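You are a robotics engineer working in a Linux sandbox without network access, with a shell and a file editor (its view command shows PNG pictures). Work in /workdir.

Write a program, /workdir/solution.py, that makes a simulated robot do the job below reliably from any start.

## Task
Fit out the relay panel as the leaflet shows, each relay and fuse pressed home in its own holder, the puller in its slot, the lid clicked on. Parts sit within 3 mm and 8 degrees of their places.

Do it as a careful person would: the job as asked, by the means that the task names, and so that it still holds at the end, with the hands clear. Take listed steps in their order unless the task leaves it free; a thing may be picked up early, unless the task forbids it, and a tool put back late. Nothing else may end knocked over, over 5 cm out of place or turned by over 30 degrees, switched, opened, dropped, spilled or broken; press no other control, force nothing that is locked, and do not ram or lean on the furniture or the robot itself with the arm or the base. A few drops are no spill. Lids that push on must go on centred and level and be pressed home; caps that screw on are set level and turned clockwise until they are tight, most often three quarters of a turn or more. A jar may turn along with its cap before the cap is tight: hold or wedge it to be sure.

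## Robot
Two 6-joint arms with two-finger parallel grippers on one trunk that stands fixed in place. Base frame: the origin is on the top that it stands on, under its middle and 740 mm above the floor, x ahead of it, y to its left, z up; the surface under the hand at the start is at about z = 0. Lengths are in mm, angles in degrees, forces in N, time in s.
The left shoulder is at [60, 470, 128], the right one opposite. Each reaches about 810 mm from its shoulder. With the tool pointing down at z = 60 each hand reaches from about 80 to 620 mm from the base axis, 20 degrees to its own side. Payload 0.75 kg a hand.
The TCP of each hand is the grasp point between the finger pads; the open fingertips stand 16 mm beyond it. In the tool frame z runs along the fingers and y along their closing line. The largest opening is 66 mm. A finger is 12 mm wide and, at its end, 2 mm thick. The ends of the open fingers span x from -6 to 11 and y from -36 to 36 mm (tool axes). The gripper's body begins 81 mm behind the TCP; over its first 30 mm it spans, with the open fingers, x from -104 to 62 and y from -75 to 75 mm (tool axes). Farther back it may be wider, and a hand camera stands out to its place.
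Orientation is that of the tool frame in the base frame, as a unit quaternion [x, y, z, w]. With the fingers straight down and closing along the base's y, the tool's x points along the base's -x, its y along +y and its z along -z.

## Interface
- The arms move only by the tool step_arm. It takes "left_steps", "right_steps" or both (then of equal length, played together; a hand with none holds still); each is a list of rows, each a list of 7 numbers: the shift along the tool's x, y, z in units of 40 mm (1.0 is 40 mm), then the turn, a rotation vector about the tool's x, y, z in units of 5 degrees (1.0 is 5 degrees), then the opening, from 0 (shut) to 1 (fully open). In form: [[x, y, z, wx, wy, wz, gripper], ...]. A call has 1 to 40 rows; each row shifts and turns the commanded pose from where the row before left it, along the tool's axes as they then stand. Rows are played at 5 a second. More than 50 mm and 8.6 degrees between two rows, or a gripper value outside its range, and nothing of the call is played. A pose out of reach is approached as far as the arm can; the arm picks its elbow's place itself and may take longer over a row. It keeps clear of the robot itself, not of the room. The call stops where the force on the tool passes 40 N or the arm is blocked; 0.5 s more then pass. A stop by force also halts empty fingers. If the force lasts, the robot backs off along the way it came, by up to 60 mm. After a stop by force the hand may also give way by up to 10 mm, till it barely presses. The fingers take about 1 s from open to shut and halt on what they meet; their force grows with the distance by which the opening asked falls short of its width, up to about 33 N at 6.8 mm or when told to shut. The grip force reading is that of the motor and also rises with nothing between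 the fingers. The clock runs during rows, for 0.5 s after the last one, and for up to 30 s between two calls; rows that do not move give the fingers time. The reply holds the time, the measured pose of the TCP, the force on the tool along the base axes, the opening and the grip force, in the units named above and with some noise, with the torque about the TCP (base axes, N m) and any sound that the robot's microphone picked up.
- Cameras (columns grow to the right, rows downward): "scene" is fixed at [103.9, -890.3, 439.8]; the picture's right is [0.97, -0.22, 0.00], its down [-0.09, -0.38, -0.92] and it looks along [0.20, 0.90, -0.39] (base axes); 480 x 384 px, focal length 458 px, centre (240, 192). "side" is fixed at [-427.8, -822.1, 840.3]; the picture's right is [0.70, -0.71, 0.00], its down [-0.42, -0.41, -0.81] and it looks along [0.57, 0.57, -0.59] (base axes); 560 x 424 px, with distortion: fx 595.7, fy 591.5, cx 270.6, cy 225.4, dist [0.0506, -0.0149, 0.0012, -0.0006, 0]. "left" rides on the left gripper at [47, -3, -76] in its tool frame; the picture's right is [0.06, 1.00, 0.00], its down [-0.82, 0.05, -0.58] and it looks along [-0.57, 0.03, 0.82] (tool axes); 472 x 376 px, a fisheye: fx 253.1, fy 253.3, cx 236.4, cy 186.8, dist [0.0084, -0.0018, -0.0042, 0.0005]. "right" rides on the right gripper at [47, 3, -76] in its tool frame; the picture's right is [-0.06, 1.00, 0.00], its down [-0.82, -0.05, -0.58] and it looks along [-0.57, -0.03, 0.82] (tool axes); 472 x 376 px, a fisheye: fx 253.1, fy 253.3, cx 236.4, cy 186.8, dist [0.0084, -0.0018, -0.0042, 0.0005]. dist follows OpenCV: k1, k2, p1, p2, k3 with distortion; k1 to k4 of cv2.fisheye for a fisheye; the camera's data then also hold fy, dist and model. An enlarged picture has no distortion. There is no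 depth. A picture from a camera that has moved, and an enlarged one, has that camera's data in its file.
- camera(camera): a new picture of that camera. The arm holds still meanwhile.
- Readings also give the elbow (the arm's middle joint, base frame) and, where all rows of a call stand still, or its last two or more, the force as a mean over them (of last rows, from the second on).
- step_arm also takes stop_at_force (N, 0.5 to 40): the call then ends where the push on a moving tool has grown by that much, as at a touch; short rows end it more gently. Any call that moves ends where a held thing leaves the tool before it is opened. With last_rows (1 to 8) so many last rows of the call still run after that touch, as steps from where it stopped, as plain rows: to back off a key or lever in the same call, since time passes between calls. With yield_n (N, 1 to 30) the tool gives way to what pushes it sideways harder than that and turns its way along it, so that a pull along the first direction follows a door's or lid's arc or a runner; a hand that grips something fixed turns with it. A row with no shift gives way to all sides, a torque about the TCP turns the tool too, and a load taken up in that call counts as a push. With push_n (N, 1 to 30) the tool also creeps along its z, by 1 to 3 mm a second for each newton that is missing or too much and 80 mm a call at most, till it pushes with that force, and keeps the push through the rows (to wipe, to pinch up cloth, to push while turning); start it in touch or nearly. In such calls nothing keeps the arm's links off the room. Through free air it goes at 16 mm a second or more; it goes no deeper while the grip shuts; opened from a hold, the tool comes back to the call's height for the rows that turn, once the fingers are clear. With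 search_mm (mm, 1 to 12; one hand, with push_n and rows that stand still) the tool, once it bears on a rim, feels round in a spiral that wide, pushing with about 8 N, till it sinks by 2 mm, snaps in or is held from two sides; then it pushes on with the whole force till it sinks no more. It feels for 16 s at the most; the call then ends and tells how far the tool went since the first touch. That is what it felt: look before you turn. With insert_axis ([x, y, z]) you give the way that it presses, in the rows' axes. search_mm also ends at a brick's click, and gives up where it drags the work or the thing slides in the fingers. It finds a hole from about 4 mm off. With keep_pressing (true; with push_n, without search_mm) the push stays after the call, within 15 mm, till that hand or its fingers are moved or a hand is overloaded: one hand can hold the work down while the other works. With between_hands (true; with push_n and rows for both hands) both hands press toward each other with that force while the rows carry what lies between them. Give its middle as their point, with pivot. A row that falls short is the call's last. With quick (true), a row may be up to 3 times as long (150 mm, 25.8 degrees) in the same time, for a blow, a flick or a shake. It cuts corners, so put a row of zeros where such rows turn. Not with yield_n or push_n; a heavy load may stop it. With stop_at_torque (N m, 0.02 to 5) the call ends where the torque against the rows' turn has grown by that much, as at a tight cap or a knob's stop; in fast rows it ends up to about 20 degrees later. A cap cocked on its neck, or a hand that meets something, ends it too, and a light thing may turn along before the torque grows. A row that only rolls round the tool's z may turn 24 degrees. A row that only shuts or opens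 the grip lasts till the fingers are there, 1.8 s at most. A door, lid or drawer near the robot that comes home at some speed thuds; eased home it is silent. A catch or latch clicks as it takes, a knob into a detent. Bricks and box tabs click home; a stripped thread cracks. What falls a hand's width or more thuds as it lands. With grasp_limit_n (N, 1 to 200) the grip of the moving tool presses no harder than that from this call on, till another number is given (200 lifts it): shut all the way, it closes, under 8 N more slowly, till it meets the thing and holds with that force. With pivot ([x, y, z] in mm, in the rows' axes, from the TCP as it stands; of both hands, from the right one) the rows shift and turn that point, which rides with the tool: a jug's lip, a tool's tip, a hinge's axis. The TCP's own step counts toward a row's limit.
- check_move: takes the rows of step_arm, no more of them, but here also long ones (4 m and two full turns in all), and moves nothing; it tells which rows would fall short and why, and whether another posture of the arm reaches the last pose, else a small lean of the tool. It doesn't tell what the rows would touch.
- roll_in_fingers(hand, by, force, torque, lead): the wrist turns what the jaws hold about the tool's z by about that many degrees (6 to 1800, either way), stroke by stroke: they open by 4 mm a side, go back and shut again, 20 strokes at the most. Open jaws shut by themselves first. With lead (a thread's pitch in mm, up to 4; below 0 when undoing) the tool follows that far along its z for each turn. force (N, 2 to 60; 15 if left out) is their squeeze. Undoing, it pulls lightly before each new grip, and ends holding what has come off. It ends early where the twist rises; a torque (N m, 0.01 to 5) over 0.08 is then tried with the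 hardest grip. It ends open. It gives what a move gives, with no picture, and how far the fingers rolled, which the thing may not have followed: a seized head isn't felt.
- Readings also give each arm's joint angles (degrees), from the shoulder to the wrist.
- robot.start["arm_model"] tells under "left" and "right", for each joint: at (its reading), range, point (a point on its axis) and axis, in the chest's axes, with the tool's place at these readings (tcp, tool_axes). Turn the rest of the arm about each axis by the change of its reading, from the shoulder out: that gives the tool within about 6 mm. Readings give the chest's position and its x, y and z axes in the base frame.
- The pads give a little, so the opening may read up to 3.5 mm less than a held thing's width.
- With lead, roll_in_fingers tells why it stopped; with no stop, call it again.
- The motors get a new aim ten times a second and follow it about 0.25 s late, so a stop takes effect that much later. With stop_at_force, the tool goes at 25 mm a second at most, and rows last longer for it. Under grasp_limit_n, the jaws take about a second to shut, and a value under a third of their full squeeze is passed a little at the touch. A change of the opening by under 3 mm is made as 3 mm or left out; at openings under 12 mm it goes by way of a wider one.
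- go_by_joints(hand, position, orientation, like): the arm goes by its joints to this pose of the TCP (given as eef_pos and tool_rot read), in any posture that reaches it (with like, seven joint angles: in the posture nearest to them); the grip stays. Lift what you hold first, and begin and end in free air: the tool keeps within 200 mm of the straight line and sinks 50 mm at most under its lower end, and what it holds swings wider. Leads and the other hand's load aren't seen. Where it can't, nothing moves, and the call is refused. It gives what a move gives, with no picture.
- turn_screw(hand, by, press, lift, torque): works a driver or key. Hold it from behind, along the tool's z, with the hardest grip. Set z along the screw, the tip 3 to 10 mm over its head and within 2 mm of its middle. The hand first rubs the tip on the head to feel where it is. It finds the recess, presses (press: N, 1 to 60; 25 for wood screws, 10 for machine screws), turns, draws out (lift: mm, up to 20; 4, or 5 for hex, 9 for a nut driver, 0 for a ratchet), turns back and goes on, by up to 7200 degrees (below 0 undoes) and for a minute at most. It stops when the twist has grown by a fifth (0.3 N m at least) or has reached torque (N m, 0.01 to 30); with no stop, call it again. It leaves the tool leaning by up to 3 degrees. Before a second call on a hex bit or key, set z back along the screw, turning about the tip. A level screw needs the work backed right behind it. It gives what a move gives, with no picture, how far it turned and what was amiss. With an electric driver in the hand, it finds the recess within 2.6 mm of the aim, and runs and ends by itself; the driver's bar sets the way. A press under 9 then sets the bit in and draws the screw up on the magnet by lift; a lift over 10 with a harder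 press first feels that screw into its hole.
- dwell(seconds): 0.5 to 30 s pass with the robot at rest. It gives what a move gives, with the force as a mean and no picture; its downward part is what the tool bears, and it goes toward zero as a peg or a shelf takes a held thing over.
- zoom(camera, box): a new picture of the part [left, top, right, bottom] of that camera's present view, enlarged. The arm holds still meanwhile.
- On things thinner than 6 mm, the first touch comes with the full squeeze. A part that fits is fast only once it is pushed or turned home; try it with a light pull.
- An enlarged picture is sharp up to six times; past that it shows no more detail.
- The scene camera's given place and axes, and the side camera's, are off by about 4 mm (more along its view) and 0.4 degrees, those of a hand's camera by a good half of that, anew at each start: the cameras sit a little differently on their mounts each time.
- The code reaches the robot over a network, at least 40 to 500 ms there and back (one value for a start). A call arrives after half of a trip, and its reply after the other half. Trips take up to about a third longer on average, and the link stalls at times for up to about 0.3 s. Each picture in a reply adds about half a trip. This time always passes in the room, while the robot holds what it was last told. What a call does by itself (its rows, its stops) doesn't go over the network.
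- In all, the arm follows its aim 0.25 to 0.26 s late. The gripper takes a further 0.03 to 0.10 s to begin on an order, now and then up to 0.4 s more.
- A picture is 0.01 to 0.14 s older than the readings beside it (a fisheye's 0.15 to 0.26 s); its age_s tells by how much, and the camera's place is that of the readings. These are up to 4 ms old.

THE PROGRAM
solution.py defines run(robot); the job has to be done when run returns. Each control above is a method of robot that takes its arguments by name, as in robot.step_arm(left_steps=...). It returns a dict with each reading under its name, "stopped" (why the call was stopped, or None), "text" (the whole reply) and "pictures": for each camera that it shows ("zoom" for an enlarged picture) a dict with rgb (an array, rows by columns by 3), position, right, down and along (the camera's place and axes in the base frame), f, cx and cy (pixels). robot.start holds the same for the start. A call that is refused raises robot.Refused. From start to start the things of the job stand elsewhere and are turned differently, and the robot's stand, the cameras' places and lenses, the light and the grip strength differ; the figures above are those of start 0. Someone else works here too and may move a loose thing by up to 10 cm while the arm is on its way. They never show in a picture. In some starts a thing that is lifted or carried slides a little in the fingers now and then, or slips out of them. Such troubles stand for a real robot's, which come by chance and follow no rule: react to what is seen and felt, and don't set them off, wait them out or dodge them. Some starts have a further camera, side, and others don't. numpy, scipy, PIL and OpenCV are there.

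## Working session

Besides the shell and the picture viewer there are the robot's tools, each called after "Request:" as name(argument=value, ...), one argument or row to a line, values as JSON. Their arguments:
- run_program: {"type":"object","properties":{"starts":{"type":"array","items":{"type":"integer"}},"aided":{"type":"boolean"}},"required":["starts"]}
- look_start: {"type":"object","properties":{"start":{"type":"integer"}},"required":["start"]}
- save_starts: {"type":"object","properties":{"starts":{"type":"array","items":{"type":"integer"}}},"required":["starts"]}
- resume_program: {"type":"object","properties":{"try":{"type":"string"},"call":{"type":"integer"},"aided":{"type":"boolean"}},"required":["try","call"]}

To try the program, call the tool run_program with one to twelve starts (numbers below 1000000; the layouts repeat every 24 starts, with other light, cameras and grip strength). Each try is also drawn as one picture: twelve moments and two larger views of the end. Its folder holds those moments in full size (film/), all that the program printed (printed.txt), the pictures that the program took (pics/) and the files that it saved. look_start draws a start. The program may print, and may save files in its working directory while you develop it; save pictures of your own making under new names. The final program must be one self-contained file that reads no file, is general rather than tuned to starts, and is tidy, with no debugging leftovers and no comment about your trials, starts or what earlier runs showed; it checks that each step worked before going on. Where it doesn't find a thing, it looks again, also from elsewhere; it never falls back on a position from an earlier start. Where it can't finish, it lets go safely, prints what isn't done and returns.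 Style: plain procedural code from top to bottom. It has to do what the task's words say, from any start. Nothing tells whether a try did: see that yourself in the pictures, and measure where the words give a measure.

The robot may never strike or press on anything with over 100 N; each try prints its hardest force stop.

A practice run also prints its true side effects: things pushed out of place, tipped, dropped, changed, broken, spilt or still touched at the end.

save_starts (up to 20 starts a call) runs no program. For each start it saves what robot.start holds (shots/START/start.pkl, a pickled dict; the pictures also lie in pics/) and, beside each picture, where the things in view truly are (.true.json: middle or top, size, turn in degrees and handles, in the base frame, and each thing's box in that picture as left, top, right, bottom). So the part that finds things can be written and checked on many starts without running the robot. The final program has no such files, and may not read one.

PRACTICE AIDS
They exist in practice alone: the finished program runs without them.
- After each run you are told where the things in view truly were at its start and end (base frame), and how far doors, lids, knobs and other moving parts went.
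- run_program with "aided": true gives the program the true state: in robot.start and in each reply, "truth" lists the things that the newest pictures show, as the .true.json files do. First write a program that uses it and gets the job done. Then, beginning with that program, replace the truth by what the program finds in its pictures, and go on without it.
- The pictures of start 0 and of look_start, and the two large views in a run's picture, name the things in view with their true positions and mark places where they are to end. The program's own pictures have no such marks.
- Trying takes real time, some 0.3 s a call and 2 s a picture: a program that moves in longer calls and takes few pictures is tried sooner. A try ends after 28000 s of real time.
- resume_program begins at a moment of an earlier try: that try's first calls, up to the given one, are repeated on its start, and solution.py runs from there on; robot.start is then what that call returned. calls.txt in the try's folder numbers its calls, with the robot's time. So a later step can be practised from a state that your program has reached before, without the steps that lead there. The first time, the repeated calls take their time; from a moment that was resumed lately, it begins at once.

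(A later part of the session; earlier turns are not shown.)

```bash
cd /workdir/dev; cat src/30_panel* src/35_kinds* src/40_room*
```

```text
# ---------------------------------------------------------------- the panel
# Panel frame: origin in the middle of its top, x away from the robot, y to the left.

PANEL_HEIGHT, COLLAR_HEIGHT = 34.0, 3.45
RIM = {"cube": (31.3, 31.3), "micro": (26.2, 18.6), "maxi": (12.2, 32.6), "mini": (22.2, 8.5), "puller": (11.6, 15.1)}
PRINT_X = {"cube": 17.3, "micro": 19.75, "maxi": -15.1, "mini": -55.2}

# name, kind, place on the panel, the label printed by it and that label's height and width
HOLDERS = [
    ("black relay", "cube", (38, 84), "FAN", (5.8, 14.9)),
    ("yellow relay", "cube", (38, 37), "GLOW", (5.6, 23.3)),
    ("grey relay", "cube", (38, -10), "PUMP", (5.8, 21.7)),
    ("small brown relay", "micro", (38, -51), "HORN", (4.6, 17.5)),
    ("small blue relay", "micro", (38, -88), "LAMP", (4.7, 17.9)),
    ("large blue fuse", "maxi", (-4, 82), "60 A", (5.6, 15.0)),
    ("large orange fuse", "maxi", (-4, 36), "40 A", (5.6, 14.9)),
    ("large red fuse", "maxi", (-4, -10), "50 A", (5.6, 14.9)),
    ("large green fuse", "maxi", (-4, -56), "30 A", (5.6, 14.9)),
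    ("small orange fuse", "mini", (-39, 92), "5", (5.4, 4.5)),
    ("small red fuse", "mini", (-39, 69), "10", (5.4, 7.4)),
    ("small blue fuse", "mini", (-39, 46), "15", (5.8, 7.8)),
    ("small yellow fuse", "mini", (-39, 23), "20", (5.4, 8.2)),
    ("small red fuse", "mini", (-39, 0), "10", (5.4, 7.4)),
    ("small green fuse", "mini", (-39, -23), "30", (5.2, 8.2)),
    ("small white fuse", "mini", (-39, -46), "25", (5.4, 8.2)),
    ("small blue fuse", "mini", (-39, -69), "15", (5.8, 7.8)),
    ("small purple fuse", "mini", (-39, -92), "3", (5.2, 4.5)),
    ("fuse puller", "puller", (-4, -94), "", None),
]
PANEL = {}


def mark_template(size, text, blur, cell):
    """What a holder's rim or a printed label looks like from above."""
    half = [int(np.ceil((s / 2 + (1.0 if text else 1.5)) / cell)) for s in size]
    X, Y = np.meshgrid(*[(np.arange(8 * n + 4) - 4 * n - 1.5) * cell / 4 for n in half], indexing="ij")
    if text:
        sheet = np.zeros((120, 420), np.uint8)
        cv2.putText(sheet, text, (20, 90), cv2.FONT_HERSHEY_SIMPLEX, 3, 255, 12, cv2.LINE_AA)
        x, y, w, h = cv2.boundingRect(sheet)
        image = sample(sheet, np.stack([x + w / 2 - 0.5 + Y * w / size[1], y + h / 2 - 0.5 + X * h / size[0]], -1)) / 255
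    else:
        image = np.abs(np.maximum(np.abs(X) - size[0] / 2, np.abs(Y) - size[1] / 2)) < 1.0
    image = cv2.resize(image.astype(np.float32), (2 * half[1] + 1, 2 * half[0] + 1), interpolation=cv2.INTER_AREA)
    return cv2.GaussianBlur(image, (0, 0), blur / cell, borderType=cv2.BORDER_CONSTANT)


def draw_panel():
    """Templates of the single marks, and a rough one of the whole top."""
    marks, whole = [], np.zeros((131, 221), np.float32)
    for index, (_, kind, (x, y), text, size) in enumerate(HOLDERS):
        found = [((x, y, COLLAR_HEIGHT), RIM[kind], "")]
        if text:
            found.append(((PRINT_X[kind], y + (0.0 if text[0] == "1" or kind in ("cube", "micro") else 0.2), 0), size, text))
        for place, extent, words in found:
            marks.append(dict(holder=index, place=np.array(place), text=words, image=mark_template(extent, words, 0.5, 0.25)))
            small = mark_template(extent, words, 0.8, 1.0) * (1.0 if words else 0.5)
            i, j = round(65 - place[0]) - small.shape[0] // 2, round(110 - place[1]) - small.shape[1] // 2
            whole[i:i + small.shape[0], j:j + small.shape[1]] += small
    PANEL.update(marks=marks, whole=whole - cv2.GaussianBlur(whole, (0, 0), 3), sights=[], filled={})


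def peak(scores):
    """The best score and its place, to a fraction of a cell, from the middle of the array."""
    _, best, _, (j, i) = cv2.minMaxLoc(scores)
    if not (0 < i < scores.shape[0] - 1 and 0 < j < scores.shape[1] - 1):
        return -1.0, np.zeros(2)
    fine = [0.5 * (a - b) / (a - 2 * best + b - 1e-9)
            for a, b in (scores[[i - 1, i + 1], j], scores[i, [j - 1, j + 1]])]
    return best, np.array([i, j]) + fine - (np.array(scores.shape) - 1) / 2


def plan_view(picture, image, to_camera, middle, shape, cell):
    """The image laid on a level plane: rows run along -x, columns along -y."""
    X, Y = np.meshgrid(*[-(np.arange(n) - (n - 1) / 2) * cell for n in shape], indexing="ij")
    return sample(image, project(picture, apply(to_camera, np.stack([X, Y, 0 * X], -1) + middle)))


def brightness(picture):
    return np.sqrt(picture["rgb"].mean(2, dtype=np.float32))


def rough_panel(picture, C, reach, turns, heights):
    """Corrects a camera pose in the panel's frame by matching the whole top."""
    grey, whole = brightness(picture), PANEL["whole"]
    best = (-np.inf, C)
    for height in heights:
        for turn in turns:
            tried = twist([0, 0, height, 0, 0, turn]) @ C
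            view = plan_view(picture, grey, inv(tried), (0, 0, 1), np.array(whole.shape) + 2 * reach, 1.0)
            view = np.clip(view - cv2.GaussianBlur(view, (0, 0), 3), -1, 1)
            score, place = peak(cv2.matchTemplate(view, whole, cv2.TM_CCORR))
            if score > best[0]:
                best = (score, shifted(tried, [*place, 0]))
    return best[1]


def fine_panel(picture, C, reaches=(6, 4, 2.5), spread=(25, 5), least=5):
    """Fits a camera pose in the panel's frame to the marks; gives it, how many agree, and its covariance."""
    grey, scale, first = brightness(picture), 253 / picture["f"], C
    for reach in reaches:
        to_camera, places, pixels = inv(C), [], []
        for mark in PANEL["marks"]:
            covered = not mark["text"] and mark["holder"] in PANEL["filled"]
            if covered or not inside(picture, project(picture, apply(to_camera, mark["place"])), 5):
                continue
            view = plan_view(picture, grey, to_camera, mark["place"], np.array(mark["image"].shape) + int(8 * reach), 0.25)
            score, place = peak(cv2.matchTemplate(view, mark["image"], cv2.TM_CCOEFF_NORMED))
            if score > (0.55 if mark["text"] else 0.35):
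                places.append(mark["place"])
                pixels.append(project(picture, apply(to_camera, mark["place"] - [*place * 0.25, 0])))
        if len(places) < least:
            return first, 0, None

        def misfit(v):
            seen = project(picture, apply(inv(twist(v) @ C), places))
            return np.r_[scale * (seen - pixels).ravel(), 0.25 * twist_of(twist(v) @ C @ inv(first)) / np.repeat(spread, 3)]

        fit = least_squares(misfit, np.zeros(6), loss="cauchy", f_scale=(reach / 3.2) ** 1.7, max_nfev=12)
        C = twist(fit.x) @ C
    agreed = int(np.sum(np.hypot(*fit.fun[:-6].reshape(-1, 2).T) < 0.6))
    return C, agreed, np.linalg.inv(fit.jac.T @ fit.jac + 1e-6 * np.eye(6)) * 0.25 ** 2


def sight_panel(picture, reach=0, turns=range(-6, 7, 2), least=12):
    """The camera's pose in the panel's frame, kept for the calibration; None if the panel doesn't show."""
    C = inv(PANEL["pose"]) @ camera_of(picture)
    if reach:
        C = rough_panel(picture, C, reach, turns, (-10, 0, 10))
    C, agreed, covariance = fine_panel(picture, C)
    if agreed < least:
        return None
    whiten = np.linalg.inv(np.linalg.cholesky(covariance + np.diag([0.15] * 3 + [0.05] * 3) ** 2))
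    PANEL["sights"].append(dict(hand=picture["hand"], q=picture["q"], seen=inv(C), whiten=whiten))
    return C


def calibrate():
    """Fits both arms' errors and the panel's place and turn to all sightings."""
    def misfit(v):
        PANEL["pose"] = twist([v[0], v[1], PANEL_HEIGHT, 0, 0, v[2]])
        for hand, errors in zip(HANDS, v[3:].reshape(2, -1)):
            set_errors(hand, errors)
        off = [s["whiten"] @ twist_of(inv(PANEL["pose"]) @ camera_of(s) @ s["seen"]) for s in PANEL["sights"]]
        return np.r_[np.ravel(off), v[3:] / np.tile(ERROR_SPREAD, 2)]

    v = np.r_[twist_of(PANEL["pose"])[[0, 1, 5]], ARM[HANDS[0]]["errors"], ARM[HANDS[1]]["errors"]]
    for step in range(5):
        off = misfit(v)
        if step in (0, 2):
            slopes = np.array([(misfit(v + nudge) - off) / 0.01 for nudge in 0.01 * np.eye(len(v))])
        weight = 1 / np.hypot(1, off / 2.5) if step else 1.0
        v = v - np.linalg.solve(slopes * weight @ slopes.T, slopes @ (weight * off))
    return misfit(v)

# ---------------------------------------------------------------- the parts
# Part frame: origin under the middle of the body, z from the blades to the head, x along the blades' width.
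# The lid's body is its handle, and its shell hangs where the others have blades.
#   blades  their width, how far their middles stand from the axis in x and in y, and their length
#   blob    the radius of the part's patch on the map
#   hold    the height at which the pads take it; axes: those of its axes that may lie between them
#   seat    the height of its origin over the panel's top when it is home
#   way     how far it sinks from the first touch; short: how much of that is left to the fingertips
#   probe   the force that may bear on it before it is known to have entered

KINDS = {
    "cube": dict(body=(28, 28, 25), round=1.2, blades=(6.6, 7.2, 7.1, 10.2), blob=13.0,
                 hold=12.0, axes=(0, 1), seat=0, way=10.2, short=2.0, probe=9),
    "micro": dict(body=(23, 15.5, 25), round=1.4, blades=(6.3, 5, 2.8, 10.2), blob=11.0,
                  hold=12.0, axes=(0, 1), seat=0, way=10.2, short=2.0, probe=9),
    "maxi": dict(body=(29.2, 8.9, 21.6), round=0.6, blades=(8.2, 8.2, 0, 12.8), blob=11.5,
                 hold=12.0, axes=(0,), seat=0, way=12.8, short=2.5, probe=9),
    "mini": dict(body=(19.1, 5.0, 12.3), round=0.5, blades=(5.3, 4.65, 0, 6.6), blob=6.5,
                 hold=7.5, axes=(0,), seat=0, way=6.6, short=2.8, probe=15),
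    "puller": dict(body=(12, 8, 36), round=0.5, blades=(0, 0, 0, 0), blob=6.0,
                   hold=25.0, axes=(0, 1), seat=-12, way=15.45, short=0.0, probe=6),
    "lid": dict(body=(60, 11.6, 23), round=1.0, blades=(0, 116, 67.6, 36), blob=20.0,
                hold=12.0, axes=(1,), seat=30, way=6.0, short=0.0, probe=9),
}
HUES = {"red": (0, 9), "orange": (15, 11), "brown": (13, 7), "yellow": (40, 12), "green": (124, 35),
        "blue": (233, 18), "purple": (272, 20), "wood": (26, 9)}
PAD = np.array([3.2, 0, 12.5])


def lattice(xs, ys, zs):
    return np.stack(np.meshgrid(xs, ys, zs, indexing="ij"), -1).reshape(-1, 3).astype(float)


def colour_of(name):
    return {"fuse puller": "white", "lid": "red"}.get(name) or name.split()[-2]


def blade_block(kind):
    width, x, y, length = KINDS[kind]["blades"]
    return x + width / 2, y + 0.4, length


def part_points(kind):
    (w, t, body), (x, y, length) = KINDS[kind]["body"], blade_block(kind)
    xs, ys = [np.linspace(-half, half, int(half / 12) + 2) for half in (x, y)]
    return np.concatenate([lattice([-w / 2, 0, w / 2], [-t / 2, t / 2], [0, body]), lattice(xs, ys, [-length, 0])])


def middle_of(kind, T):
    return apply(T, UP * KINDS[kind]["body"][2] / 2)


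def holder_pose(index, half_turns=0):
    """The pose of a part that is home; no index means the lid."""
    kind, place = ("lid", (0, 0)) if index is None else HOLDERS[index][1:3]
    turn = np.pi * (half_turns + 0.5 * (kind not in ("micro", "mini")))
    return PANEL["pose"] @ pose(rz(turn), [*place, KINDS[kind]["seat"]])


# ---------------------------------------------------------------- keeping clear
# Everything on the table is a box: a pose and half sizes.

TABLE_END, TABLE_BACK = 598.0, 710.0
ROOM = {}
PARTS = []


def box(frame, low, high):
    low, high = np.array(low, float), np.array(high, float)
    return frame @ shifted(np.eye(4), (low + high) / 2), (high - low) / 2


def furnish():
    """Puts the robot's own body and the panel into the room."""
    P, base = PANEL["pose"], np.eye(4)
    ROOM.update(
        body=[box(pose(ry(np.radians(-20)), 0), (-30, -30, 0), (30, 30, 600)), box(base, (-45, -45, 0), (45, 45, 45))]
        + [box(base, (-10, y - 70, 0), (130, y + 70, 170)) for y in (470, -470)]
        + [box(pose(rz(turn), [60, y, 0]), (-100, -42, 0), (100, 42, 20)) for y in (470, -470) for turn in np.arange(4) * np.pi / 4],
        panel=[box(P, (-68, -116, -34), (68, 116, -6)), box(P, (-64, -112, -6), (64, 112, COLLAR_HEIGHT))],
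        plate=[box(P, (-74.5, -145, -34), (74.5, 145, -28))],
        bolts=[box(P, (x - 5.5, y - 5.5, -28), (x + 5.5, y + 5.5, -24)) for x in (-60, 60) for y in (-133, 133)],
        glands=[box(P, (68, y - 8, -26), (84, y + 8, -9)) for y in (70, 35, -61)])


def finger_section(z):
    """The finger's x range, and its inner and outer face counted from the pad, at a height along the tool."""
    back = 16 - z
    return (max(-1.8 - 0.38 * back, -27), 8.2 + 0.21 * back if back < 52 else 28), (0.05 * back, min(2 + 0.35 * back, 25))


def finger_points():
    points = []
    for z in (16, 13, 10, 6, 2, -3, -8, -14, -20, -28, -36, -44, -52, -62, -72):
        xs, ys = finger_section(z)
        points += [lattice(np.linspace(*xs, 4), ys, [z]), lattice(xs, [np.mean(ys)], [z])]
    return np.concatenate(points)


FINGER = finger_points()
PALM = np.concatenate([
    lattice([-27, 0, 27], np.linspace(-75, 75, 9), [-79, -100]),
    lattice([62], [-10, 10], [-82]), lattice([52], [-10, 10], [-70]), lattice([40], [-10, 10], [-79]),
    lattice([-101], [-23, 0, 23], [-96]), lattice([-111], [-23, 0, 23], [-118]), lattice([-80], [-23, 0, 23], [-105, -130]),
    lattice([-60], [-23, 23], [-113]),
    [[45 * np.cos(a), 45 * np.sin(a), z] for a in np.arange(8) * np.pi / 4 for z in (-135, -175, -220)]])


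def hand_points(opening):
    half = FINGER + [0, opening / 2, 0]
    return np.concatenate([half, half * [1, -1, 1], PALM])


def part_boxes(part):
    """The boxes of a part, or one that surely holds it if only its place is known."""
    (w, t, body), (x, y, length) = KINDS[part["kind"]]["body"], blade_block(part["kind"])
    if part["pose"] is None:
        half, height = body / 2 + 0.7 * length + 3, w if part["kind"] == "micro" else t
        return [box(shifted(np.eye(4), part["place"]), (-half, -half, -t / 2), (half, half, height - t / 2 + 2))]
    return [box(part["pose"], (-w / 2, -t / 2, 0), (w / 2, t / 2, body)), box(part["pose"], (-x, -y, -length), (x, y, 0))]


def arm_boxes(hand, q):
    _, roots, _ = chain(hand, q + ARM[hand]["offsets"])
    T, boxes = tool_at(hand, q), []
    for low, high in zip(roots[1:3], roots[2:4]):
        axes = np.linalg.svd([high - low])[2].T
        boxes.append((pose(axes, (low + high) / 2), np.array([175, 40, 40.0])))
    return boxes + [box(T, (-27, -45, -79), (28, 45, 16)), box(T, (-30, -75, -135), (30, 75, -79)),
                    box(T, (-111, -25, -135), (62, 25, -70)), box(T, (-45, -45, -235), (45, 45, -135))]


def obstacles(without=None, more=()):
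    boxes = [b for group in ROOM.values() for b in group] + list(more)
    for part in PARTS:
        if part is not without and part["place"] is not None:
            boxes += part_boxes(part)
    frames = np.array([inv(frame) for frame, _ in boxes])
    return frames[:, :3, :3], frames[:, :3, 3], np.array([half for _, half in boxes])


def box_distance(local, half):
    out = np.abs(local) - half
    return np.linalg.norm(np.maximum(out, 0), axis=-1) + np.minimum(out.max(-1), 0)


def distances(points, boxes, within=60.0):
    """Each point's distance to the nearest box, up to a limit."""
    R, t, half = boxes
    middle = (points.min(0) + points.max(0)) / 2
    near = box_distance(R @ middle + t, half) < np.linalg.norm(points.max(0) - middle) + within
    if not near.any():
        return np.full(len(points), within)
    local = points @ R[near].transpose(0, 2, 1) + t[near, None]
    return np.minimum(box_distance(local, half[near, None]).min(0), within)


def from_foot(hand, points):
    return np.linalg.norm(points - shoulder(hand) * [1, 1, 0], axis=1).min()


def clearance(hand, q, boxes, points, margins=0.0):
    """How near the tool's points and the arm come to the boxes, the table, or walls that may stand around it."""
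    _, roots, T = chain(hand, q + ARM[hand]["offsets"])
    tool = apply(ARM[hand]["foot"] @ T, points)
    forearm = np.linspace(roots[2], roots[3], 8)
    return min((np.minimum(distances(tool, boxes), tool[:, 2]) - margins).min(),
               distances(forearm, boxes, 110).min() - 50, from_foot(hand, tool) - 112,
               TABLE_END - np.abs(tool[:, 1]).max(), TABLE_END - 45 - np.abs(forearm[:, 1]).max(), TABLE_BACK - tool[:, 0].max())


def way_to(hand, goal, boxes, points, margin):
    """Joint angles to pass through so that the hand keeps clear of everything; None if there is no such way."""
    start = ARM[hand]["q"]
    ends = [(q, tool_at(hand, q)[:3, 3], clearance(hand, q, boxes, points)) for q in (start, goal)]

    def is_clear(a, b):
        for q in joint_path(hand, a, b, 20, 5):
            here = tool_at(hand, q)[:3, 3]
            needed = min([margin] + [room - 1 + 0.15 * np.linalg.norm(here - place) for _, place, room in ends])
            if clearance(hand, q, boxes, points) < needed:
                return False
        return True

    def raised(q, by):
        T = tool_at(hand, q)
        for inward in (0, 0.5, 1.5):
            toward = (shoulder(hand) - T[:3, 3]) * [1, 1, 0]
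            above = joints_for(hand, shifted(T, by * (UP + inward * toward / np.linalg.norm(toward))))
            if within_limits(above):
                return above
        return q

    home = home_joints(hand)
    routes = [[goal]]
    for by in (40, 90, 160):
        first, last = raised(start, by), raised(goal, by)
        routes += [[first, goal], [last, goal], [first, last, goal]]
    routes += [[first, home, last, goal], [home, goal]]
    for route in routes:
        if all(is_clear(a, b) for a, b in zip([start] + route, route)):
            return route
    return None


def other_than(hand):
    return HANDS[1 - HANDS.index(hand)]


def travel(hand, T, held=None, rest=1, margin=22.0, beside=False):
    """Takes the hand through free air to a pose, beside the other arm or with that one sent home first."""
    goal, other = joints_for(hand, T), other_than(hand)
    if not within_limits(goal):
        return False
    if not beside and np.abs(ARM[other]["q"] - home_joints(other))[:3].max() > 0.1:
        go_home(other)
    points = hand_points(max(ARM[hand]["width"], 66 * ARM[hand]["grip"]))
    if held is not None:
        points = np.concatenate([points, apply(held["in_hand"], part_points(held["kind"]))])
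    route = way_to(hand, goal, obstacles(held, arm_boxes(other, ARM[other]["q"])), points, margin)
    if route is None:
        return False
    path = [q for a, b in zip([ARM[hand]["q"]] + route, route) for q in joint_path(hand, a, b)]
    if follow(hand, path, rest):
        return True
    resync(hand)
    return False


def home_joints(hand):
    return joints_for(hand, pose(DOWN, [290, 450 * SIDE[hand], 250]))


def go_home(hand):
    return travel(hand, tool_at(hand, home_joints(hand)), rest=0, beside=True)


def viewing(target, R, distance, aim=(-0.66, 0, 0.75)):
    """The tool pose that has the target so far before the camera, just beyond the fingertips."""
    return pose(R, np.asarray(target) - R @ (np.array(aim) * distance + LENS))


def go_to_view(hand, target, distance, unlike=(), slant=0.0):
    """Puts the camera over a point, as nearly upright (or at the given slant) as the arm and the room allow."""
    boxes, points, choices = obstacles(), hand_points(66), []
    ARM[hand]["grip"] = 1.0
    for yaw in range(0, 360, 20):
        for tilt in (-10, 5, 20, 32, 42, 55):
            for lean in (0, -20, 20):
                for far in (1.0, 1.4):
                    T = viewing(target, tool_turn(yaw, tilt, lean), distance * far)
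                    q = joints_for(hand, T)
                    if within_limits(q, 2):
                        ray = (apply(T, LENS) - target) / (distance * far)
                        cost = abs(np.degrees(np.arccos(min(ray[2], 1))) - slant) + 50 * (far - 1)
                        cost += 0.25 * np.degrees(np.abs(q - ARM[hand]["q"])).max()
                        cost += sum(max(0, 80 - 200 * np.linalg.norm(ray - seen)) for seen in unlike)
                        choices.append((cost, len(choices), T, q, ray))
    for _, _, T, q, ray in sorted(choices)[:150]:
        if clearance(hand, q, boxes, points) > 24 and travel(hand, T, rest=2):
            return ray
    return None
```

```bash
cd /workdir/dev; cat src/50_survey* src/55_fit*
```

```text
# ---------------------------------------------------------------- the map of the table
# Every wide picture is laid on the table's plane in units of the table's own colour. Their median
# shows each thing's footprint, free of glare, shadows and what stands in the way.

MAP_LOW, MAP_SHAPE, CELL = np.array([-60.0, -600.0]), (400, 600), 2.0
GRID = lattice(*[MAP_LOW[k] + CELL * np.arange(MAP_SHAPE[k]) for k in (0, 1)], [0]).reshape(*MAP_SHAPE, 3)
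MAP = {}


def under(boxes, points=GRID, grow=0.0):
    """The height of the boxes over points of the table; zero where there is none."""
    height = np.zeros(np.shape(points)[:-1])
    for frame, half in boxes:
        covered = np.all(np.abs(apply(inv(frame), points))[..., :2] < half[:2] + grow, -1)
        height = np.maximum(height, covered * (frame[2, 3] + half[2]))
    return height


def floor_at(points):
    return under(ROOM["plate"] + ROOM["panel"] + ROOM["racks"], points)


def finger_mask(picture, opening, grow=3):
    """The pixels that the hand's own fingers cover."""
    to_camera = inv(camera_of(picture)) @ tool_at(picture["hand"], picture["q"])
    mask = np.zeros(picture["rgb"].shape[:2], np.uint8)
    levels = np.unique(FINGER[:, 2])
    for side in (1, -1):
        for low, high in zip(levels, levels[1:]):
            slab = FINGER[(FINGER[:, 2] >= low) & (FINGER[:, 2] <= high)]
            seen = apply(to_camera, (slab + [0, opening / 2, 0]) * [1, side, 1])
            if picture.get("model") == "fisheye" or seen[:, 2].min() > 5:
                cv2.fillConvexPoly(mask, cv2.convexHull(project(picture, seen).astype(np.int32)), 1)
    return cv2.dilate(mask, np.ones((2 * grow + 1, 2 * grow + 1), np.uint8)) > 0


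def table_tint(pictures):
    """The colour cast of the bare table in a camera's pictures."""
    colours = np.concatenate([p["rgb"][::6, ::6].reshape(-1, 3) for p in pictures]).astype(np.float32)
    light = colours.mean(1)
    pale = (light > 0.7 * np.percentile(light, 80)) & (colours.max(1) < 245) & (np.ptp(colours, axis=1) < 0.45 * light)
    return np.median(colours[pale] / light[pale, None], 0)


def table_shade(image, usable, size, tint):
    """The bare table's colour at each pixel of an image, shadows included."""
    light = image.mean(2)
    level = np.percentile(light[usable], 80)
    bare = usable & (np.ptp(image / tint, axis=2) < 0.16 * light) & (light > 0.4 * level)
    weight = cv2.GaussianBlur(np.float32(bare), (0, 0), size) + 1e-3
    filled = np.where(bare, light, (cv2.GaussianBlur(np.float32(light * bare), (0, 0), size) + 1e-3 * level) / weight)
    return cv2.medianBlur(np.uint8(filled), 4 * int(size / 1.5) + 1)[..., None] * tint + 1.0


def lay_out(picture, ground):
    """A wide picture on the map: its colours against the table's, and how much each cell counts."""
    C = camera_of(picture)
    seen = apply(inv(C), ground)
    pixels = project(picture, seen)
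    hidden = sample(np.uint8(finger_mask(picture, picture["opening"], 6)), pixels) > 0
    distance = np.linalg.norm(seen, axis=2)
    steep = (C[2, 3] - ground[..., 2]) / distance
    usable = inside(picture, pixels, 3) & ~hidden & (seen[..., 2] > 0.45 * distance) & (steep > 0.5)
    for hand in HANDS:
        usable &= np.hypot(*(ground - shoulder(hand)).transpose(2, 0, 1)[:2]) > 70
    image = sample(picture["rgb"], pixels).astype(np.float32)
    if usable.sum() < 500:
        return np.zeros((*MAP_SHAPE, 4), np.float32), np.zeros(MAP_SHAPE, np.float32)
    colours = np.float32(image / table_shade(image, usable, 14, ARM[picture["hand"]]["tint"]))
    edges = np.abs(ndimage.gaussian_laplace(np.log(image.mean(2) + 10), 1.0))
    edges = cv2.GaussianBlur(np.minimum(edges / 0.03, 1), (0, 0), 2)
    return np.dstack([colours, edges]), np.float32(usable * steep ** 4 * (300 / distance))


def draw_map(pictures):
    ground = GRID + (floor_at(GRID)[..., None] + 4) * UP
    colours, weights = map(np.array, zip(*[lay_out(picture, ground) for picture in pictures]))
    total = weights.sum(0)
    result = np.ones((*MAP_SHAPE, 4), np.float32)
    for k in range(4):
        order = np.argsort(colours[..., k], 0)
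        middle = (np.cumsum(np.take_along_axis(weights, order, 0), 0) >= total / 2).argmax(0)
        result[..., k] = np.take_along_axis(colours[..., k], np.take_along_axis(order, middle[None], 0), 0)[0]
    result[total == 0] = (1, 1, 1, 0)
    MAP.update(colours=result[..., :3], edges=result[..., 3], wrong=[])


def match_rectangle(scores, size, turns, allowed, filled):
    """The score and the frame of the best place for a rectangle, be it filled or a mere outline."""
    reach = int(np.hypot(*size) / 2 / CELL) + 5
    points = lattice(*[CELL * np.arange(-reach, reach + 1)] * 2, [0]).reshape(2 * reach + 1, -1, 3)
    best = (-np.inf, None)
    for turn in np.radians(turns):
        out = (np.abs(points @ rz(turn))[..., :2] - np.array(size) / 2).max(-1)
        kernel = np.exp(-(out / 2.5) ** 2) if not filled else -out * np.exp(-(out / 5) ** 2)
        found = cv2.filter2D(np.float32(scores), -1, np.float32(kernel / kernel[kernel > 0].sum()), borderType=cv2.BORDER_CONSTANT)
        _, score, _, (j, i) = cv2.minMaxLoc(found, np.uint8(allowed))
        if score > best[0]:
            best = (score, pose(rz(turn), GRID[i, j]))
    return best


def dark_lines():
    light = MAP["colours"].mean(2)
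    return np.clip(cv2.morphologyEx(light, cv2.MORPH_BLACKHAT, np.ones((7, 7), np.uint8)), 0, 0.2) * (light > 0.4) / 0.2


def find_furniture():
    """Puts the leaflet and the two racks into the room; tells whether they showed."""
    ahead, aside = apply(inv(PANEL["pose"]), GRID).transpose(2, 0, 1)[:2]
    foot, frame = match_rectangle(dark_lines(), (0, 416), np.arange(-16, 16.1, 0.5), (ahead > 120) & (ahead < 300), False)
    MAP["leaflet"] = frame
    ROOM["leaflet"] = [box(frame @ pose(ry(np.radians(22)), 0), (-4, -216, -70), (170, 216, 320))]
    wood, scores, ROOM["racks"] = likeness(MAP["colours"], "wood"), [], []
    for side, size in ((-1, (92, 227)), (1, (84, 201))):
        score, frame = match_rectangle(wood, size, np.arange(-20, 20.1, 0.5), side * aside > 200, True)
        ROOM["racks"].append(box(frame, (-size[0] / 2, -size[1] / 2, 0), (size[0] / 2, size[1] / 2, 17)))
        scores.append(score)
    return foot > 0.25 and min(scores) > 0.25


def spot_lid(lid):
    """Gives the lid the pose in which its outline shows on the map."""
    taken = under([box(MAP["leaflet"], (-5, -215, 0), (400, 215, 1))] + ROOM["racks"] + ROOM["plate"], grow=3) > 0
    room = cv2.distanceTransform(np.uint8(~taken), cv2.DIST_L2, 3) * CELL
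    allowed = (room > 55) & (GRID[..., 0] > 100) & (np.abs(GRID[..., 1]) < 540)
    score, frame = match_rectangle(dark_lines() * ~taken, (230, 134), np.arange(0, 180, 1.5), allowed, False)
    if score > 0.25:
        set_pose(lid, shifted(frame, UP * blade_block("lid")[2]))


def spot_puller(puller):
    """Expects the puller upright in the near inner corner of the left rack."""
    frame = ROOM["racks"][1][0]
    set_pose(puller, pose(frame[:3, :3] @ rz(np.pi / 2), apply(frame, [-22, -76, 0]) * [1, 1, 0] + 4 * UP))


def set_pose(part, T):
    part.update(pose=T, place=None if T is None else middle_of(part["kind"], T))


def open_ground():
    """Where loose parts can show on the map."""
    x, y, _ = GRID.transpose(2, 0, 1)
    lid = [b for part in PARTS if part["kind"] == "lid" and part["pose"] is not None for b in part_boxes(part)]
    behind, aside, _ = apply(inv(MAP["leaflet"]), GRID).transpose(2, 0, 1)
    free = (under(ROOM["glands"], grow=1) + under(ROOM["seated"], grow=5) + under(lid, grow=12) == 0)
    free &= (behind < -5) | (np.abs(aside) > 220 + 0.3 * behind)
    free &= (np.abs(y) < 560) & (x > -35) & (x < 690) & (np.hypot(np.maximum(x, 0), y) > 58)
    return free & (np.hypot(np.maximum(x - 60, 0), np.abs(y) - 470) > 112)


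def map_likeness(colour):
    """How much each cell of the map looks like a part of that colour, and not like what it lies on."""
    colours = MAP["colours"]
    on_panel, on_plate, on_rack = [under(ROOM[name], grow=by) > 0 for name, by in (("panel", 7), ("plate", 3), ("racks", 3))]
    (hue, saturation), light = hue_of(colours), colours.max(-1)
    if colour not in HUES:
        solid = ramp(cv2.morphologyEx(MAP["edges"], cv2.MORPH_CLOSE, np.ones((9, 9), np.uint8)), 0.25, 0.55)
        tone = {"black": ramp(light, 0.7, 0.35) * ~on_panel,
                "white": (0.25 * ramp(light, 0.88, 1.05) + 0.75 * ramp(light, 1.02, 1.1)) * (under(ROOM["bolts"], grow=2) == 0),
                "grey": ramp(light - 0.2 * on_plate, 0.3, 0.5) * (0.3 + 0.7 * ramp(light, 1.0, 0.9))}[colour]
        return solid * tone * np.maximum(ramp(saturation, 0.6, 0.4), ramp(light, 0.25, 0.17))
    alike = likeness(colours, colour) * ~(on_rack & (np.abs(hue - 26) < 12))
    if colour == "blue":
        excess = colours[..., 2] - colours[..., 0]
        return alike * np.where(on_plate, ramp(excess / np.percentile(excess[on_plate & ~on_panel], 70), 1.3, 1.9), 1)
    return alike * {"brown": ramp(light, 1.0, 0.8), "orange": ramp(light, 0.6, 0.85)}.get(colour, 1)


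def spot_parts():
    """Gives each part that has no place yet the spot of the map that looks most like it."""
    free, r = open_ground(), np.hypot(*np.mgrid[-16:17, -16:17]) * CELL
    for part in sorted(PARTS, key=lambda p: (p["place"] is None, p["colour"] not in HUES, -KINDS[p["kind"]]["blob"])):
        radius = KINDS[part["kind"]]["blob"]
        if part["kind"] == "lid":
            continue
        if part["place"] is None:
            disc, ring = r <= radius, np.abs(r - 1.5 * radius - 10) < 3
            kernel = np.float32(disc / disc.sum() - ring / ring.sum())
            scores = cv2.filter2D(np.float32(map_likeness(part["colour"]) * free), -1, kernel)
            for place in [place for name, place in MAP["wrong"] if name == part["name"]]:
                scores[np.linalg.norm((GRID - place)[..., :2], axis=2) < 20] = -1
            i, j = np.unravel_index(cv2.GaussianBlur(scores, (0, 0), 1.5).argmax(), MAP_SHAPE)
            if scores[i, j] < 0.12:
                continue
            part["place"] = GRID[i, j] + UP * (floor_at(GRID[i, j]) + KINDS[part["kind"]]["body"][1] / 2)
        free &= np.linalg.norm((GRID - part["place"])[..., :2], axis=2) > radius + 12

# ---------------------------------------------------------------- fitting a part's edges to pictures

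OUTLINES = {}
PULLER_BLOCKS = [((0, 0, 10), (12, 8, 20)), ((4.7, 0, 28), (2.6, 8, 16)), ((-4.7, 0, 28), (2.6, 8, 16))]
MERIT = np.array([1, 0.25, 0.5, 0.25])


def outline(kind):
    """The part's edges in short pieces: middle, direction, length, the two faces that meet there."""
    if kind not in OUTLINES:
        size = KINDS[kind]
        axes, pieces = np.eye(3), []
        for middle, extent in PULLER_BLOCKS if kind == "puller" else [(UP * size["body"][2] / 2, size["body"])]:
            half = np.array(extent) / 2 - size["round"]
            for k in range(3):
                count = int(np.clip(half[k] / 3, 1, 4))
                length = max(2 * half[k] - 1, 1.2) / count
                for a, b in ((1, 1), (1, -1), (-1, 1), (-1, -1)):
                    first, second = a * axes[k - 1], b * axes[k - 2]
                    for along in (np.arange(count) - (count - 1) / 2) * length:
                        place = middle + (first + second) * half + along * axes[k]
                        if kind != "puller" or not (abs(place[2] - 20) < 1 and abs(place[0]) > 3):
                            pieces.append((place, axes[k], length, first, second, False))
        width, x, y, length = size["blades"]
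        for root in np.unique(lattice([-x, x], [-y, y], [0]), axis=0) if width else []:
            pieces.append((root - length * UP, axes[0], width - 2.5, -UP, -UP, True))
            for side in (axes[0], -axes[0]):
                for depth in (0.27, 0.65):
                    pieces.append((root + side * width / 2 - depth * length * UP, UP, 0.38 * length, side, side, True))
        OUTLINES[kind] = [np.array(column) for column in zip(*pieces)]
    return OUTLINES[kind]


def hue_of(colours):
    """Hue (degrees) and saturation in linear light, where glare and shade leave the hue alone."""
    light = np.maximum(colours, 1e-3) ** 2.2
    a, b = light[..., 0] - (light[..., 1] + light[..., 2]) / 2, (light[..., 1] - light[..., 2]) * 0.866
    return np.degrees(np.arctan2(b, a)), np.hypot(a, b) / light.max(-1)


def ramp(values, zero, one):
    return np.clip((values - zero) / (one - zero), 0, 1)


def likeness(colours, colour):
    """How much colours, given against the table's, look like the named one."""
    hue, saturation = hue_of(colours)
    light = colours.max(-1)
    if colour == "black":
        return ramp(light, 0.6, 0.35) * np.maximum(ramp(saturation, 0.6, 0.4), ramp(light, 0.2, 0.12))
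    if colour == "grey":
        return ramp(light, 0.97, 0.85) * ramp(light, 0.2, 0.3) * ramp(saturation, 0.4, 0.25)
    if colour == "white":
        return ramp(colours.min(-1), 1.0, 1.08) * ramp(saturation, 0.4, 0.25)
    middle, spread = HUES[colour]
    return ramp(np.abs((hue - middle + 180) % 360 - 180), 1.3 * spread, 0.8 * spread) * ramp(saturation, 0.15, 0.4)


def prepared(picture, colour, on_table=True):
    """A picture made ready for edge fitting: log colours, likeness to the part's colour, and where it is free."""
    rgb = picture["rgb"].astype(np.float32)
    free = ~finger_mask(picture, picture["opening"], 4)
    tint = ARM[picture["hand"]]["tint"]
    if on_table:
        small = cv2.resize(rgb, None, fx=0.25, fy=0.25, interpolation=cv2.INTER_AREA)
        usable = cv2.resize(np.uint8(free), small.shape[1::-1], interpolation=cv2.INTER_NEAREST) > 0
        shade = cv2.resize(np.float32(table_shade(small, usable, 24, tint)), rgb.shape[1::-1])
    else:
        shade = 150 * tint
    colours = np.float32(cv2.GaussianBlur(rgb, (0, 0), 1.5) / shade)
    alike = likeness(colours, colour) * (on_table or colour in HUES)
    return dict(picture=picture, camera=camera_of(picture), free=np.float32(free), colours=colours,
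                image=np.float32(np.dstack([np.log(cv2.GaussianBlur(rgb, (0, 0), 0.7) + 20), alike])))


def seen_edges(kind, eye):
    """The pieces of edge that show from a point in the part's frame, with their outward direction."""
    middle, along, length, first, second, blade = outline(kind)
    ray = eye - middle
    ray /= np.linalg.norm(ray, axis=1)[:, None]
    out = np.cross(along, ray)
    across = np.linalg.norm(out, axis=1)
    out *= (np.sign(np.sum(out * (first + second), 1) + 1e-9) / (across + 1e-9))[:, None]
    facing = np.stack([np.sum(first * ray, 1), np.sum(second * ray, 1)])
    rim = (facing.max(0) > 0) & (facing.min(0) <= 0) & ~blade
    crease = (facing.min(0) > 0.12) & ~blade
    radius = KINDS[kind]["round"]
    middle = middle + radius * (rim[:, None] * out + crease[:, None] * (first + second) * 0.707)
    half = np.array(KINDS[kind]["body"]) / 2 + 0.3
    enter = (np.array([-half, half])[:, None] + UP * (half[2] - 0.3) - middle) / (ray + 1e-9)
    covered = (enter.min(0).max(1) < enter.max(0).min(1)) & (enter.max(0).min(1) > 0)
    shown = (rim | crease | (blade & ~covered)) & (across > 0.3)
    return middle[shown], along[shown], length[shown] * across[shown], out[shown], rim[shown], blade[shown]


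def behind_fingers(points, eye, opening):
    """Which points, given in a tool's frame, that tool's fingers hide from the eye."""
    lengths = np.linalg.norm(eye - points, axis=1, keepdims=True)
    rays = (eye - points) / lengths
    steps = np.clip(np.sum((-20 * UP - points) * rays, 1, keepdims=True) + np.arange(-60, 60, 1.5), 0, lengths - 15)
    x, y, z = (points[:, None] + rays[:, None] * steps[..., None]).transpose(2, 0, 1)
    back, out = 16 - z, np.abs(y) - opening / 2
    return ((back > -1) & (x > -2.8 - 0.38 * back) & (x < 9.2 + 0.21 * back)
            & (out > 0.05 * back - 0.2) & (out < 3 + 0.35 * back)).any(1)


def search_edges(view, kind, T, reach):
    """Looks across each piece of edge for the step in the picture; gives how far off it is and how clear."""
    to_camera = inv(view["camera"]) @ T
    middle, along, length, out, rim, blade = seen_edges(kind, inv(to_camera)[:3, 3])
    centre, beside, onward = project(view["picture"], apply(to_camera, [middle, middle + 0.5 * out, middle + 0.5 * along]))
    step = max(reach / 10, 0.1)
    offsets = np.arange(-14, 15) * step
    spots = centre[:, None] + 2 * (onward - centre)[:, None] * (length[:, None] * np.linspace(-0.4, 0.4, 6))[..., None]
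    pixels = spots[:, :, None] + 2 * (beside - centre)[:, None, None] * offsets[:, None]
    profile = sample(view["image"], pixels.reshape(-1, 29, 2)).reshape(-1, 6, 29, 4).mean(1)
    free = (sample(view["free"], spots) * inside(view["picture"], spots, 3)).min(1) > 0.5
    if "holder" in view:
        to_tool = inv(view["holder"])
        free &= ~behind_fingers(apply(to_tool @ T, middle), apply(to_tool, view["camera"][:3, 3]), view["opening"])
    change = (profile[:, 5:26] + profile[:, 6:27] - profile[:, 3:24] - profile[:, 2:23])[..., :3] / 2
    strength = np.linalg.norm(change, axis=2)
    strength = np.maximum(strength - np.median(strength, axis=1, keepdims=True), 0)
    clear = strength / (strength + 0.12)
    summed = np.cumsum(np.pad(profile[..., 3], ((0, 0), (1, 0))), 1)
    falls = (summed[:, 4:25] - summed[:, :21] - summed[:, 9:30] + summed[:, 5:26]) / 4
    merit = (clear * (1 + np.where(rim[:, None], 1.0, 0.0) * falls) + 0.05 * strength) * (1 - 0.4 * np.linspace(-1, 1, 21) ** 2)
    best = np.clip(merit.argmax(1), 1, 19)
    low, top, high = np.take_along_axis(strength, best[:, None] + [-1, 0, 1], 1).T
    offset = (best - 10 + np.clip(0.5 * (high - low) / np.maximum(2 * top - low - high, 1e-6), -0.5, 0.5)) * step
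    pick = np.arange(len(best)), best
    return dict(middle=middle, out=out, offset=offset, length=length * free, clear=clear[pick], falls=falls[pick],
                rim=rim, blade=blade, alike=profile[:, :6, 3].mean(1))


def fit_part(views, kind, T, reaches, prior=None, blades=True):
    """Moves the part's pose onto the edges. prior: a pose, and its spread in the part's axes (mm, degrees)."""
    centre = shifted(np.eye(4), UP * KINDS[kind]["body"][2] / 2)
    anchor, spread = prior or (T, [8, 8, 8, 15, 15, 15])
    for reach in reaches:
        found = [search_edges(view, kind, T, reach) for view in views]
        e = {key: np.concatenate([f[key] for f in found]) for key in found[0]}
        rows = np.c_[e["out"], np.radians(np.cross(e["middle"] - centre[:3, 3], e["out"]))]
        trust = np.where(e["rim"], 1.0, np.where(e["blade"], 0.5 * blades, 0.25)) * e["clear"] ** 2 * e["length"] / 6
        strayed = inv(anchor @ centre) @ T @ centre
        strayed, stiff = np.r_[strayed[:3, 3], turn_of(strayed)], 1 / np.array(spread, float) ** 2
        scale, move = 0.1 + 0.2 * reach, np.zeros(6)
        for _ in range(4):
            weight = trust / (scale ** 2 + (rows @ move - e["offset"]) ** 2)
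            move = np.linalg.solve(rows.T * weight @ rows + np.diag(stiff), rows.T @ (weight * e["offset"]) - stiff * strayed)
        T = T @ centre @ twist(move) @ inv(centre)
    return T


def judge(views, kind, T):
    """Shares of the outline, the inner edges and the blades that lie on steps, and of the body that has its colour."""
    found = [search_edges(view, kind, T, 1.2) for view in views]
    e = {key: np.concatenate([f[key] for f in found]) for key in found[0]}
    hit = e["clear"] * np.exp(-(e["offset"] / 0.6) ** 2)

    def share(values, which):
        return float(np.sum((values * e["length"])[which]) / (np.sum(e["length"][which]) + 5))

    return np.array([share(hit, e["rim"]), share(hit, ~e["rim"] & ~e["blade"]), share(hit, e["blade"]), share(e["alike"], e["rim"])])


def lying(kind, x, y, floor, heading, on_edge=False):
    """The pose of a part on its side: x, y of the body's middle, heading from the blades to the head."""
    w, t, body = KINDS[kind]["body"]
    R = rz(np.radians(heading)) @ np.array([[0, 0, 1], [1, 0, 0], [0, 1, 0.0]]) @ rz(np.pi / 2 * on_edge)
    return pose(R, np.array([x, y, floor + (w if on_edge else t) / 2]) - R[:, 2] * body / 2)


def same_box(kind, T):
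    """All the poses that put a body of about this shape in the same place."""
    size, centre = np.array(KINDS[kind]["body"]), shifted(np.eye(4), UP * KINDS[kind]["body"][2] / 2)
    poses = []
    for R in Rotation.create_group("O").as_matrix().round():
        if np.abs(np.abs(R) @ size - size).max() < 3.5 and R[:, 0].sum() > 0:
            poses.append(T @ centre @ pose(R, 0) @ inv(centre))
    return poses


def locate(views, kind, place, floor=0.0, thorough=False):
    """The pose of a part near a place, and how well it agrees with the pictures."""
    def merit(T):
        return judge(views, kind, T) @ MERIT

    flat = [8, 8, 8, 4, 15, 4] if len(views) > 1 else [8, 1, 8, 1, 15, 1]
    starts = [(lying(kind, *place[:2], floor, heading), flat) for heading in range(0, 90 if kind == "cube" else 180, 22)]
    if thorough:
        chance = np.random.default_rng(0)
        centre = shifted(np.eye(4), UP * KINDS[kind]["body"][2] / 2)
        for count in range(60):
            T = lying(kind, *place[:2], floor + 3, chance.uniform(0, 360), kind != "cube" and count % 6 == 0)
            if count % 6 == 1:
                T = pose(rz(chance.uniform(0, np.pi)), [*place[:2], floor])
            tilt = 25 if kind == "cube" else 14
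            starts.append((T @ centre @ twist(chance.normal(0, [5, 2, 5, tilt, 0, tilt])) @ inv(centre), [8, 8, 8, 15, 15, 15]))
    bodies = []
    for T, spread in starts:
        for reach in (8, 6, 4, 3, 2):
            T = fit_part(views, kind, T, [reach], (T, spread), blades=False)
        bodies.append((judge(views, kind, T) @ [1, 0.25, 0, 0.25], len(bodies), T))
    poses, tried = [], []
    for _, _, T in sorted(bodies, reverse=True)[:5]:
        corners = apply(T, lattice(*[[-s / 2, s / 2] for s in KINDS[kind]["body"]]) + UP * KINDS[kind]["body"][2] / 2)
        if all(np.linalg.norm(corners[:, None] - other, axis=2).min(1).max() > 3 for other in tried):
            tried.append(corners)
            poses += [fit_part(views, kind, turned, (2.5, 1.5, 1, 1)) for turned in same_box(kind, T)]
    merits = [merit(T) for T in poses]
    best = int(np.argmax(merits))
    rivals = [m for m, T in zip(merits, poses) if np.abs(T[:3, 0] @ poses[best][:3, 0]) < 0.8 or T[:3, 2] @ poses[best][:3, 2] < 0.8]
    return poses[best], merits[best], merits[best] - max(rivals)


def recentred(views, kind, place):
    """The middle of the patch of the part's colour that lies nearest to a place."""
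    patch = lattice(*[np.arange(-30, 31.0)] * 2, [0]).reshape(61, 61, 3) + place
    alike = np.prod([sample(v["image"][..., 3], project(v["picture"], apply(inv(v["camera"]), patch))) + 0.05 for v in views], 0)
    alike = np.maximum(alike ** (1 / len(views)) - 0.2, 0)
    for _ in range(6):
        weight = alike * (np.linalg.norm(patch - place, axis=2) < KINDS[kind]["blob"] + 7)
        place = (np.tensordot(weight, patch, 2) + 20 * place) / (weight.sum() + 20)
    return place


def body_colour(views, kind, T):
    """The colour of the part's best lit face, against the table's, in the view with the least glare."""
    size, colours = np.array(KINDS[kind]["body"]), []
    axis = int(np.abs(T[2, :3]).argmax())
    face = lattice(*[[np.sign(T[2, k]) * 0.5] if k == axis else np.linspace(-0.35, 0.35, 7) for k in range(3)])
    for view in views:
        pixels = project(view["picture"], apply(inv(view["camera"]) @ T, (face + UP / 2) * size))
        colours.append(np.median(sample(view["colours"], pixels[None])[0], 0))
    return min(colours, key=np.min)
```

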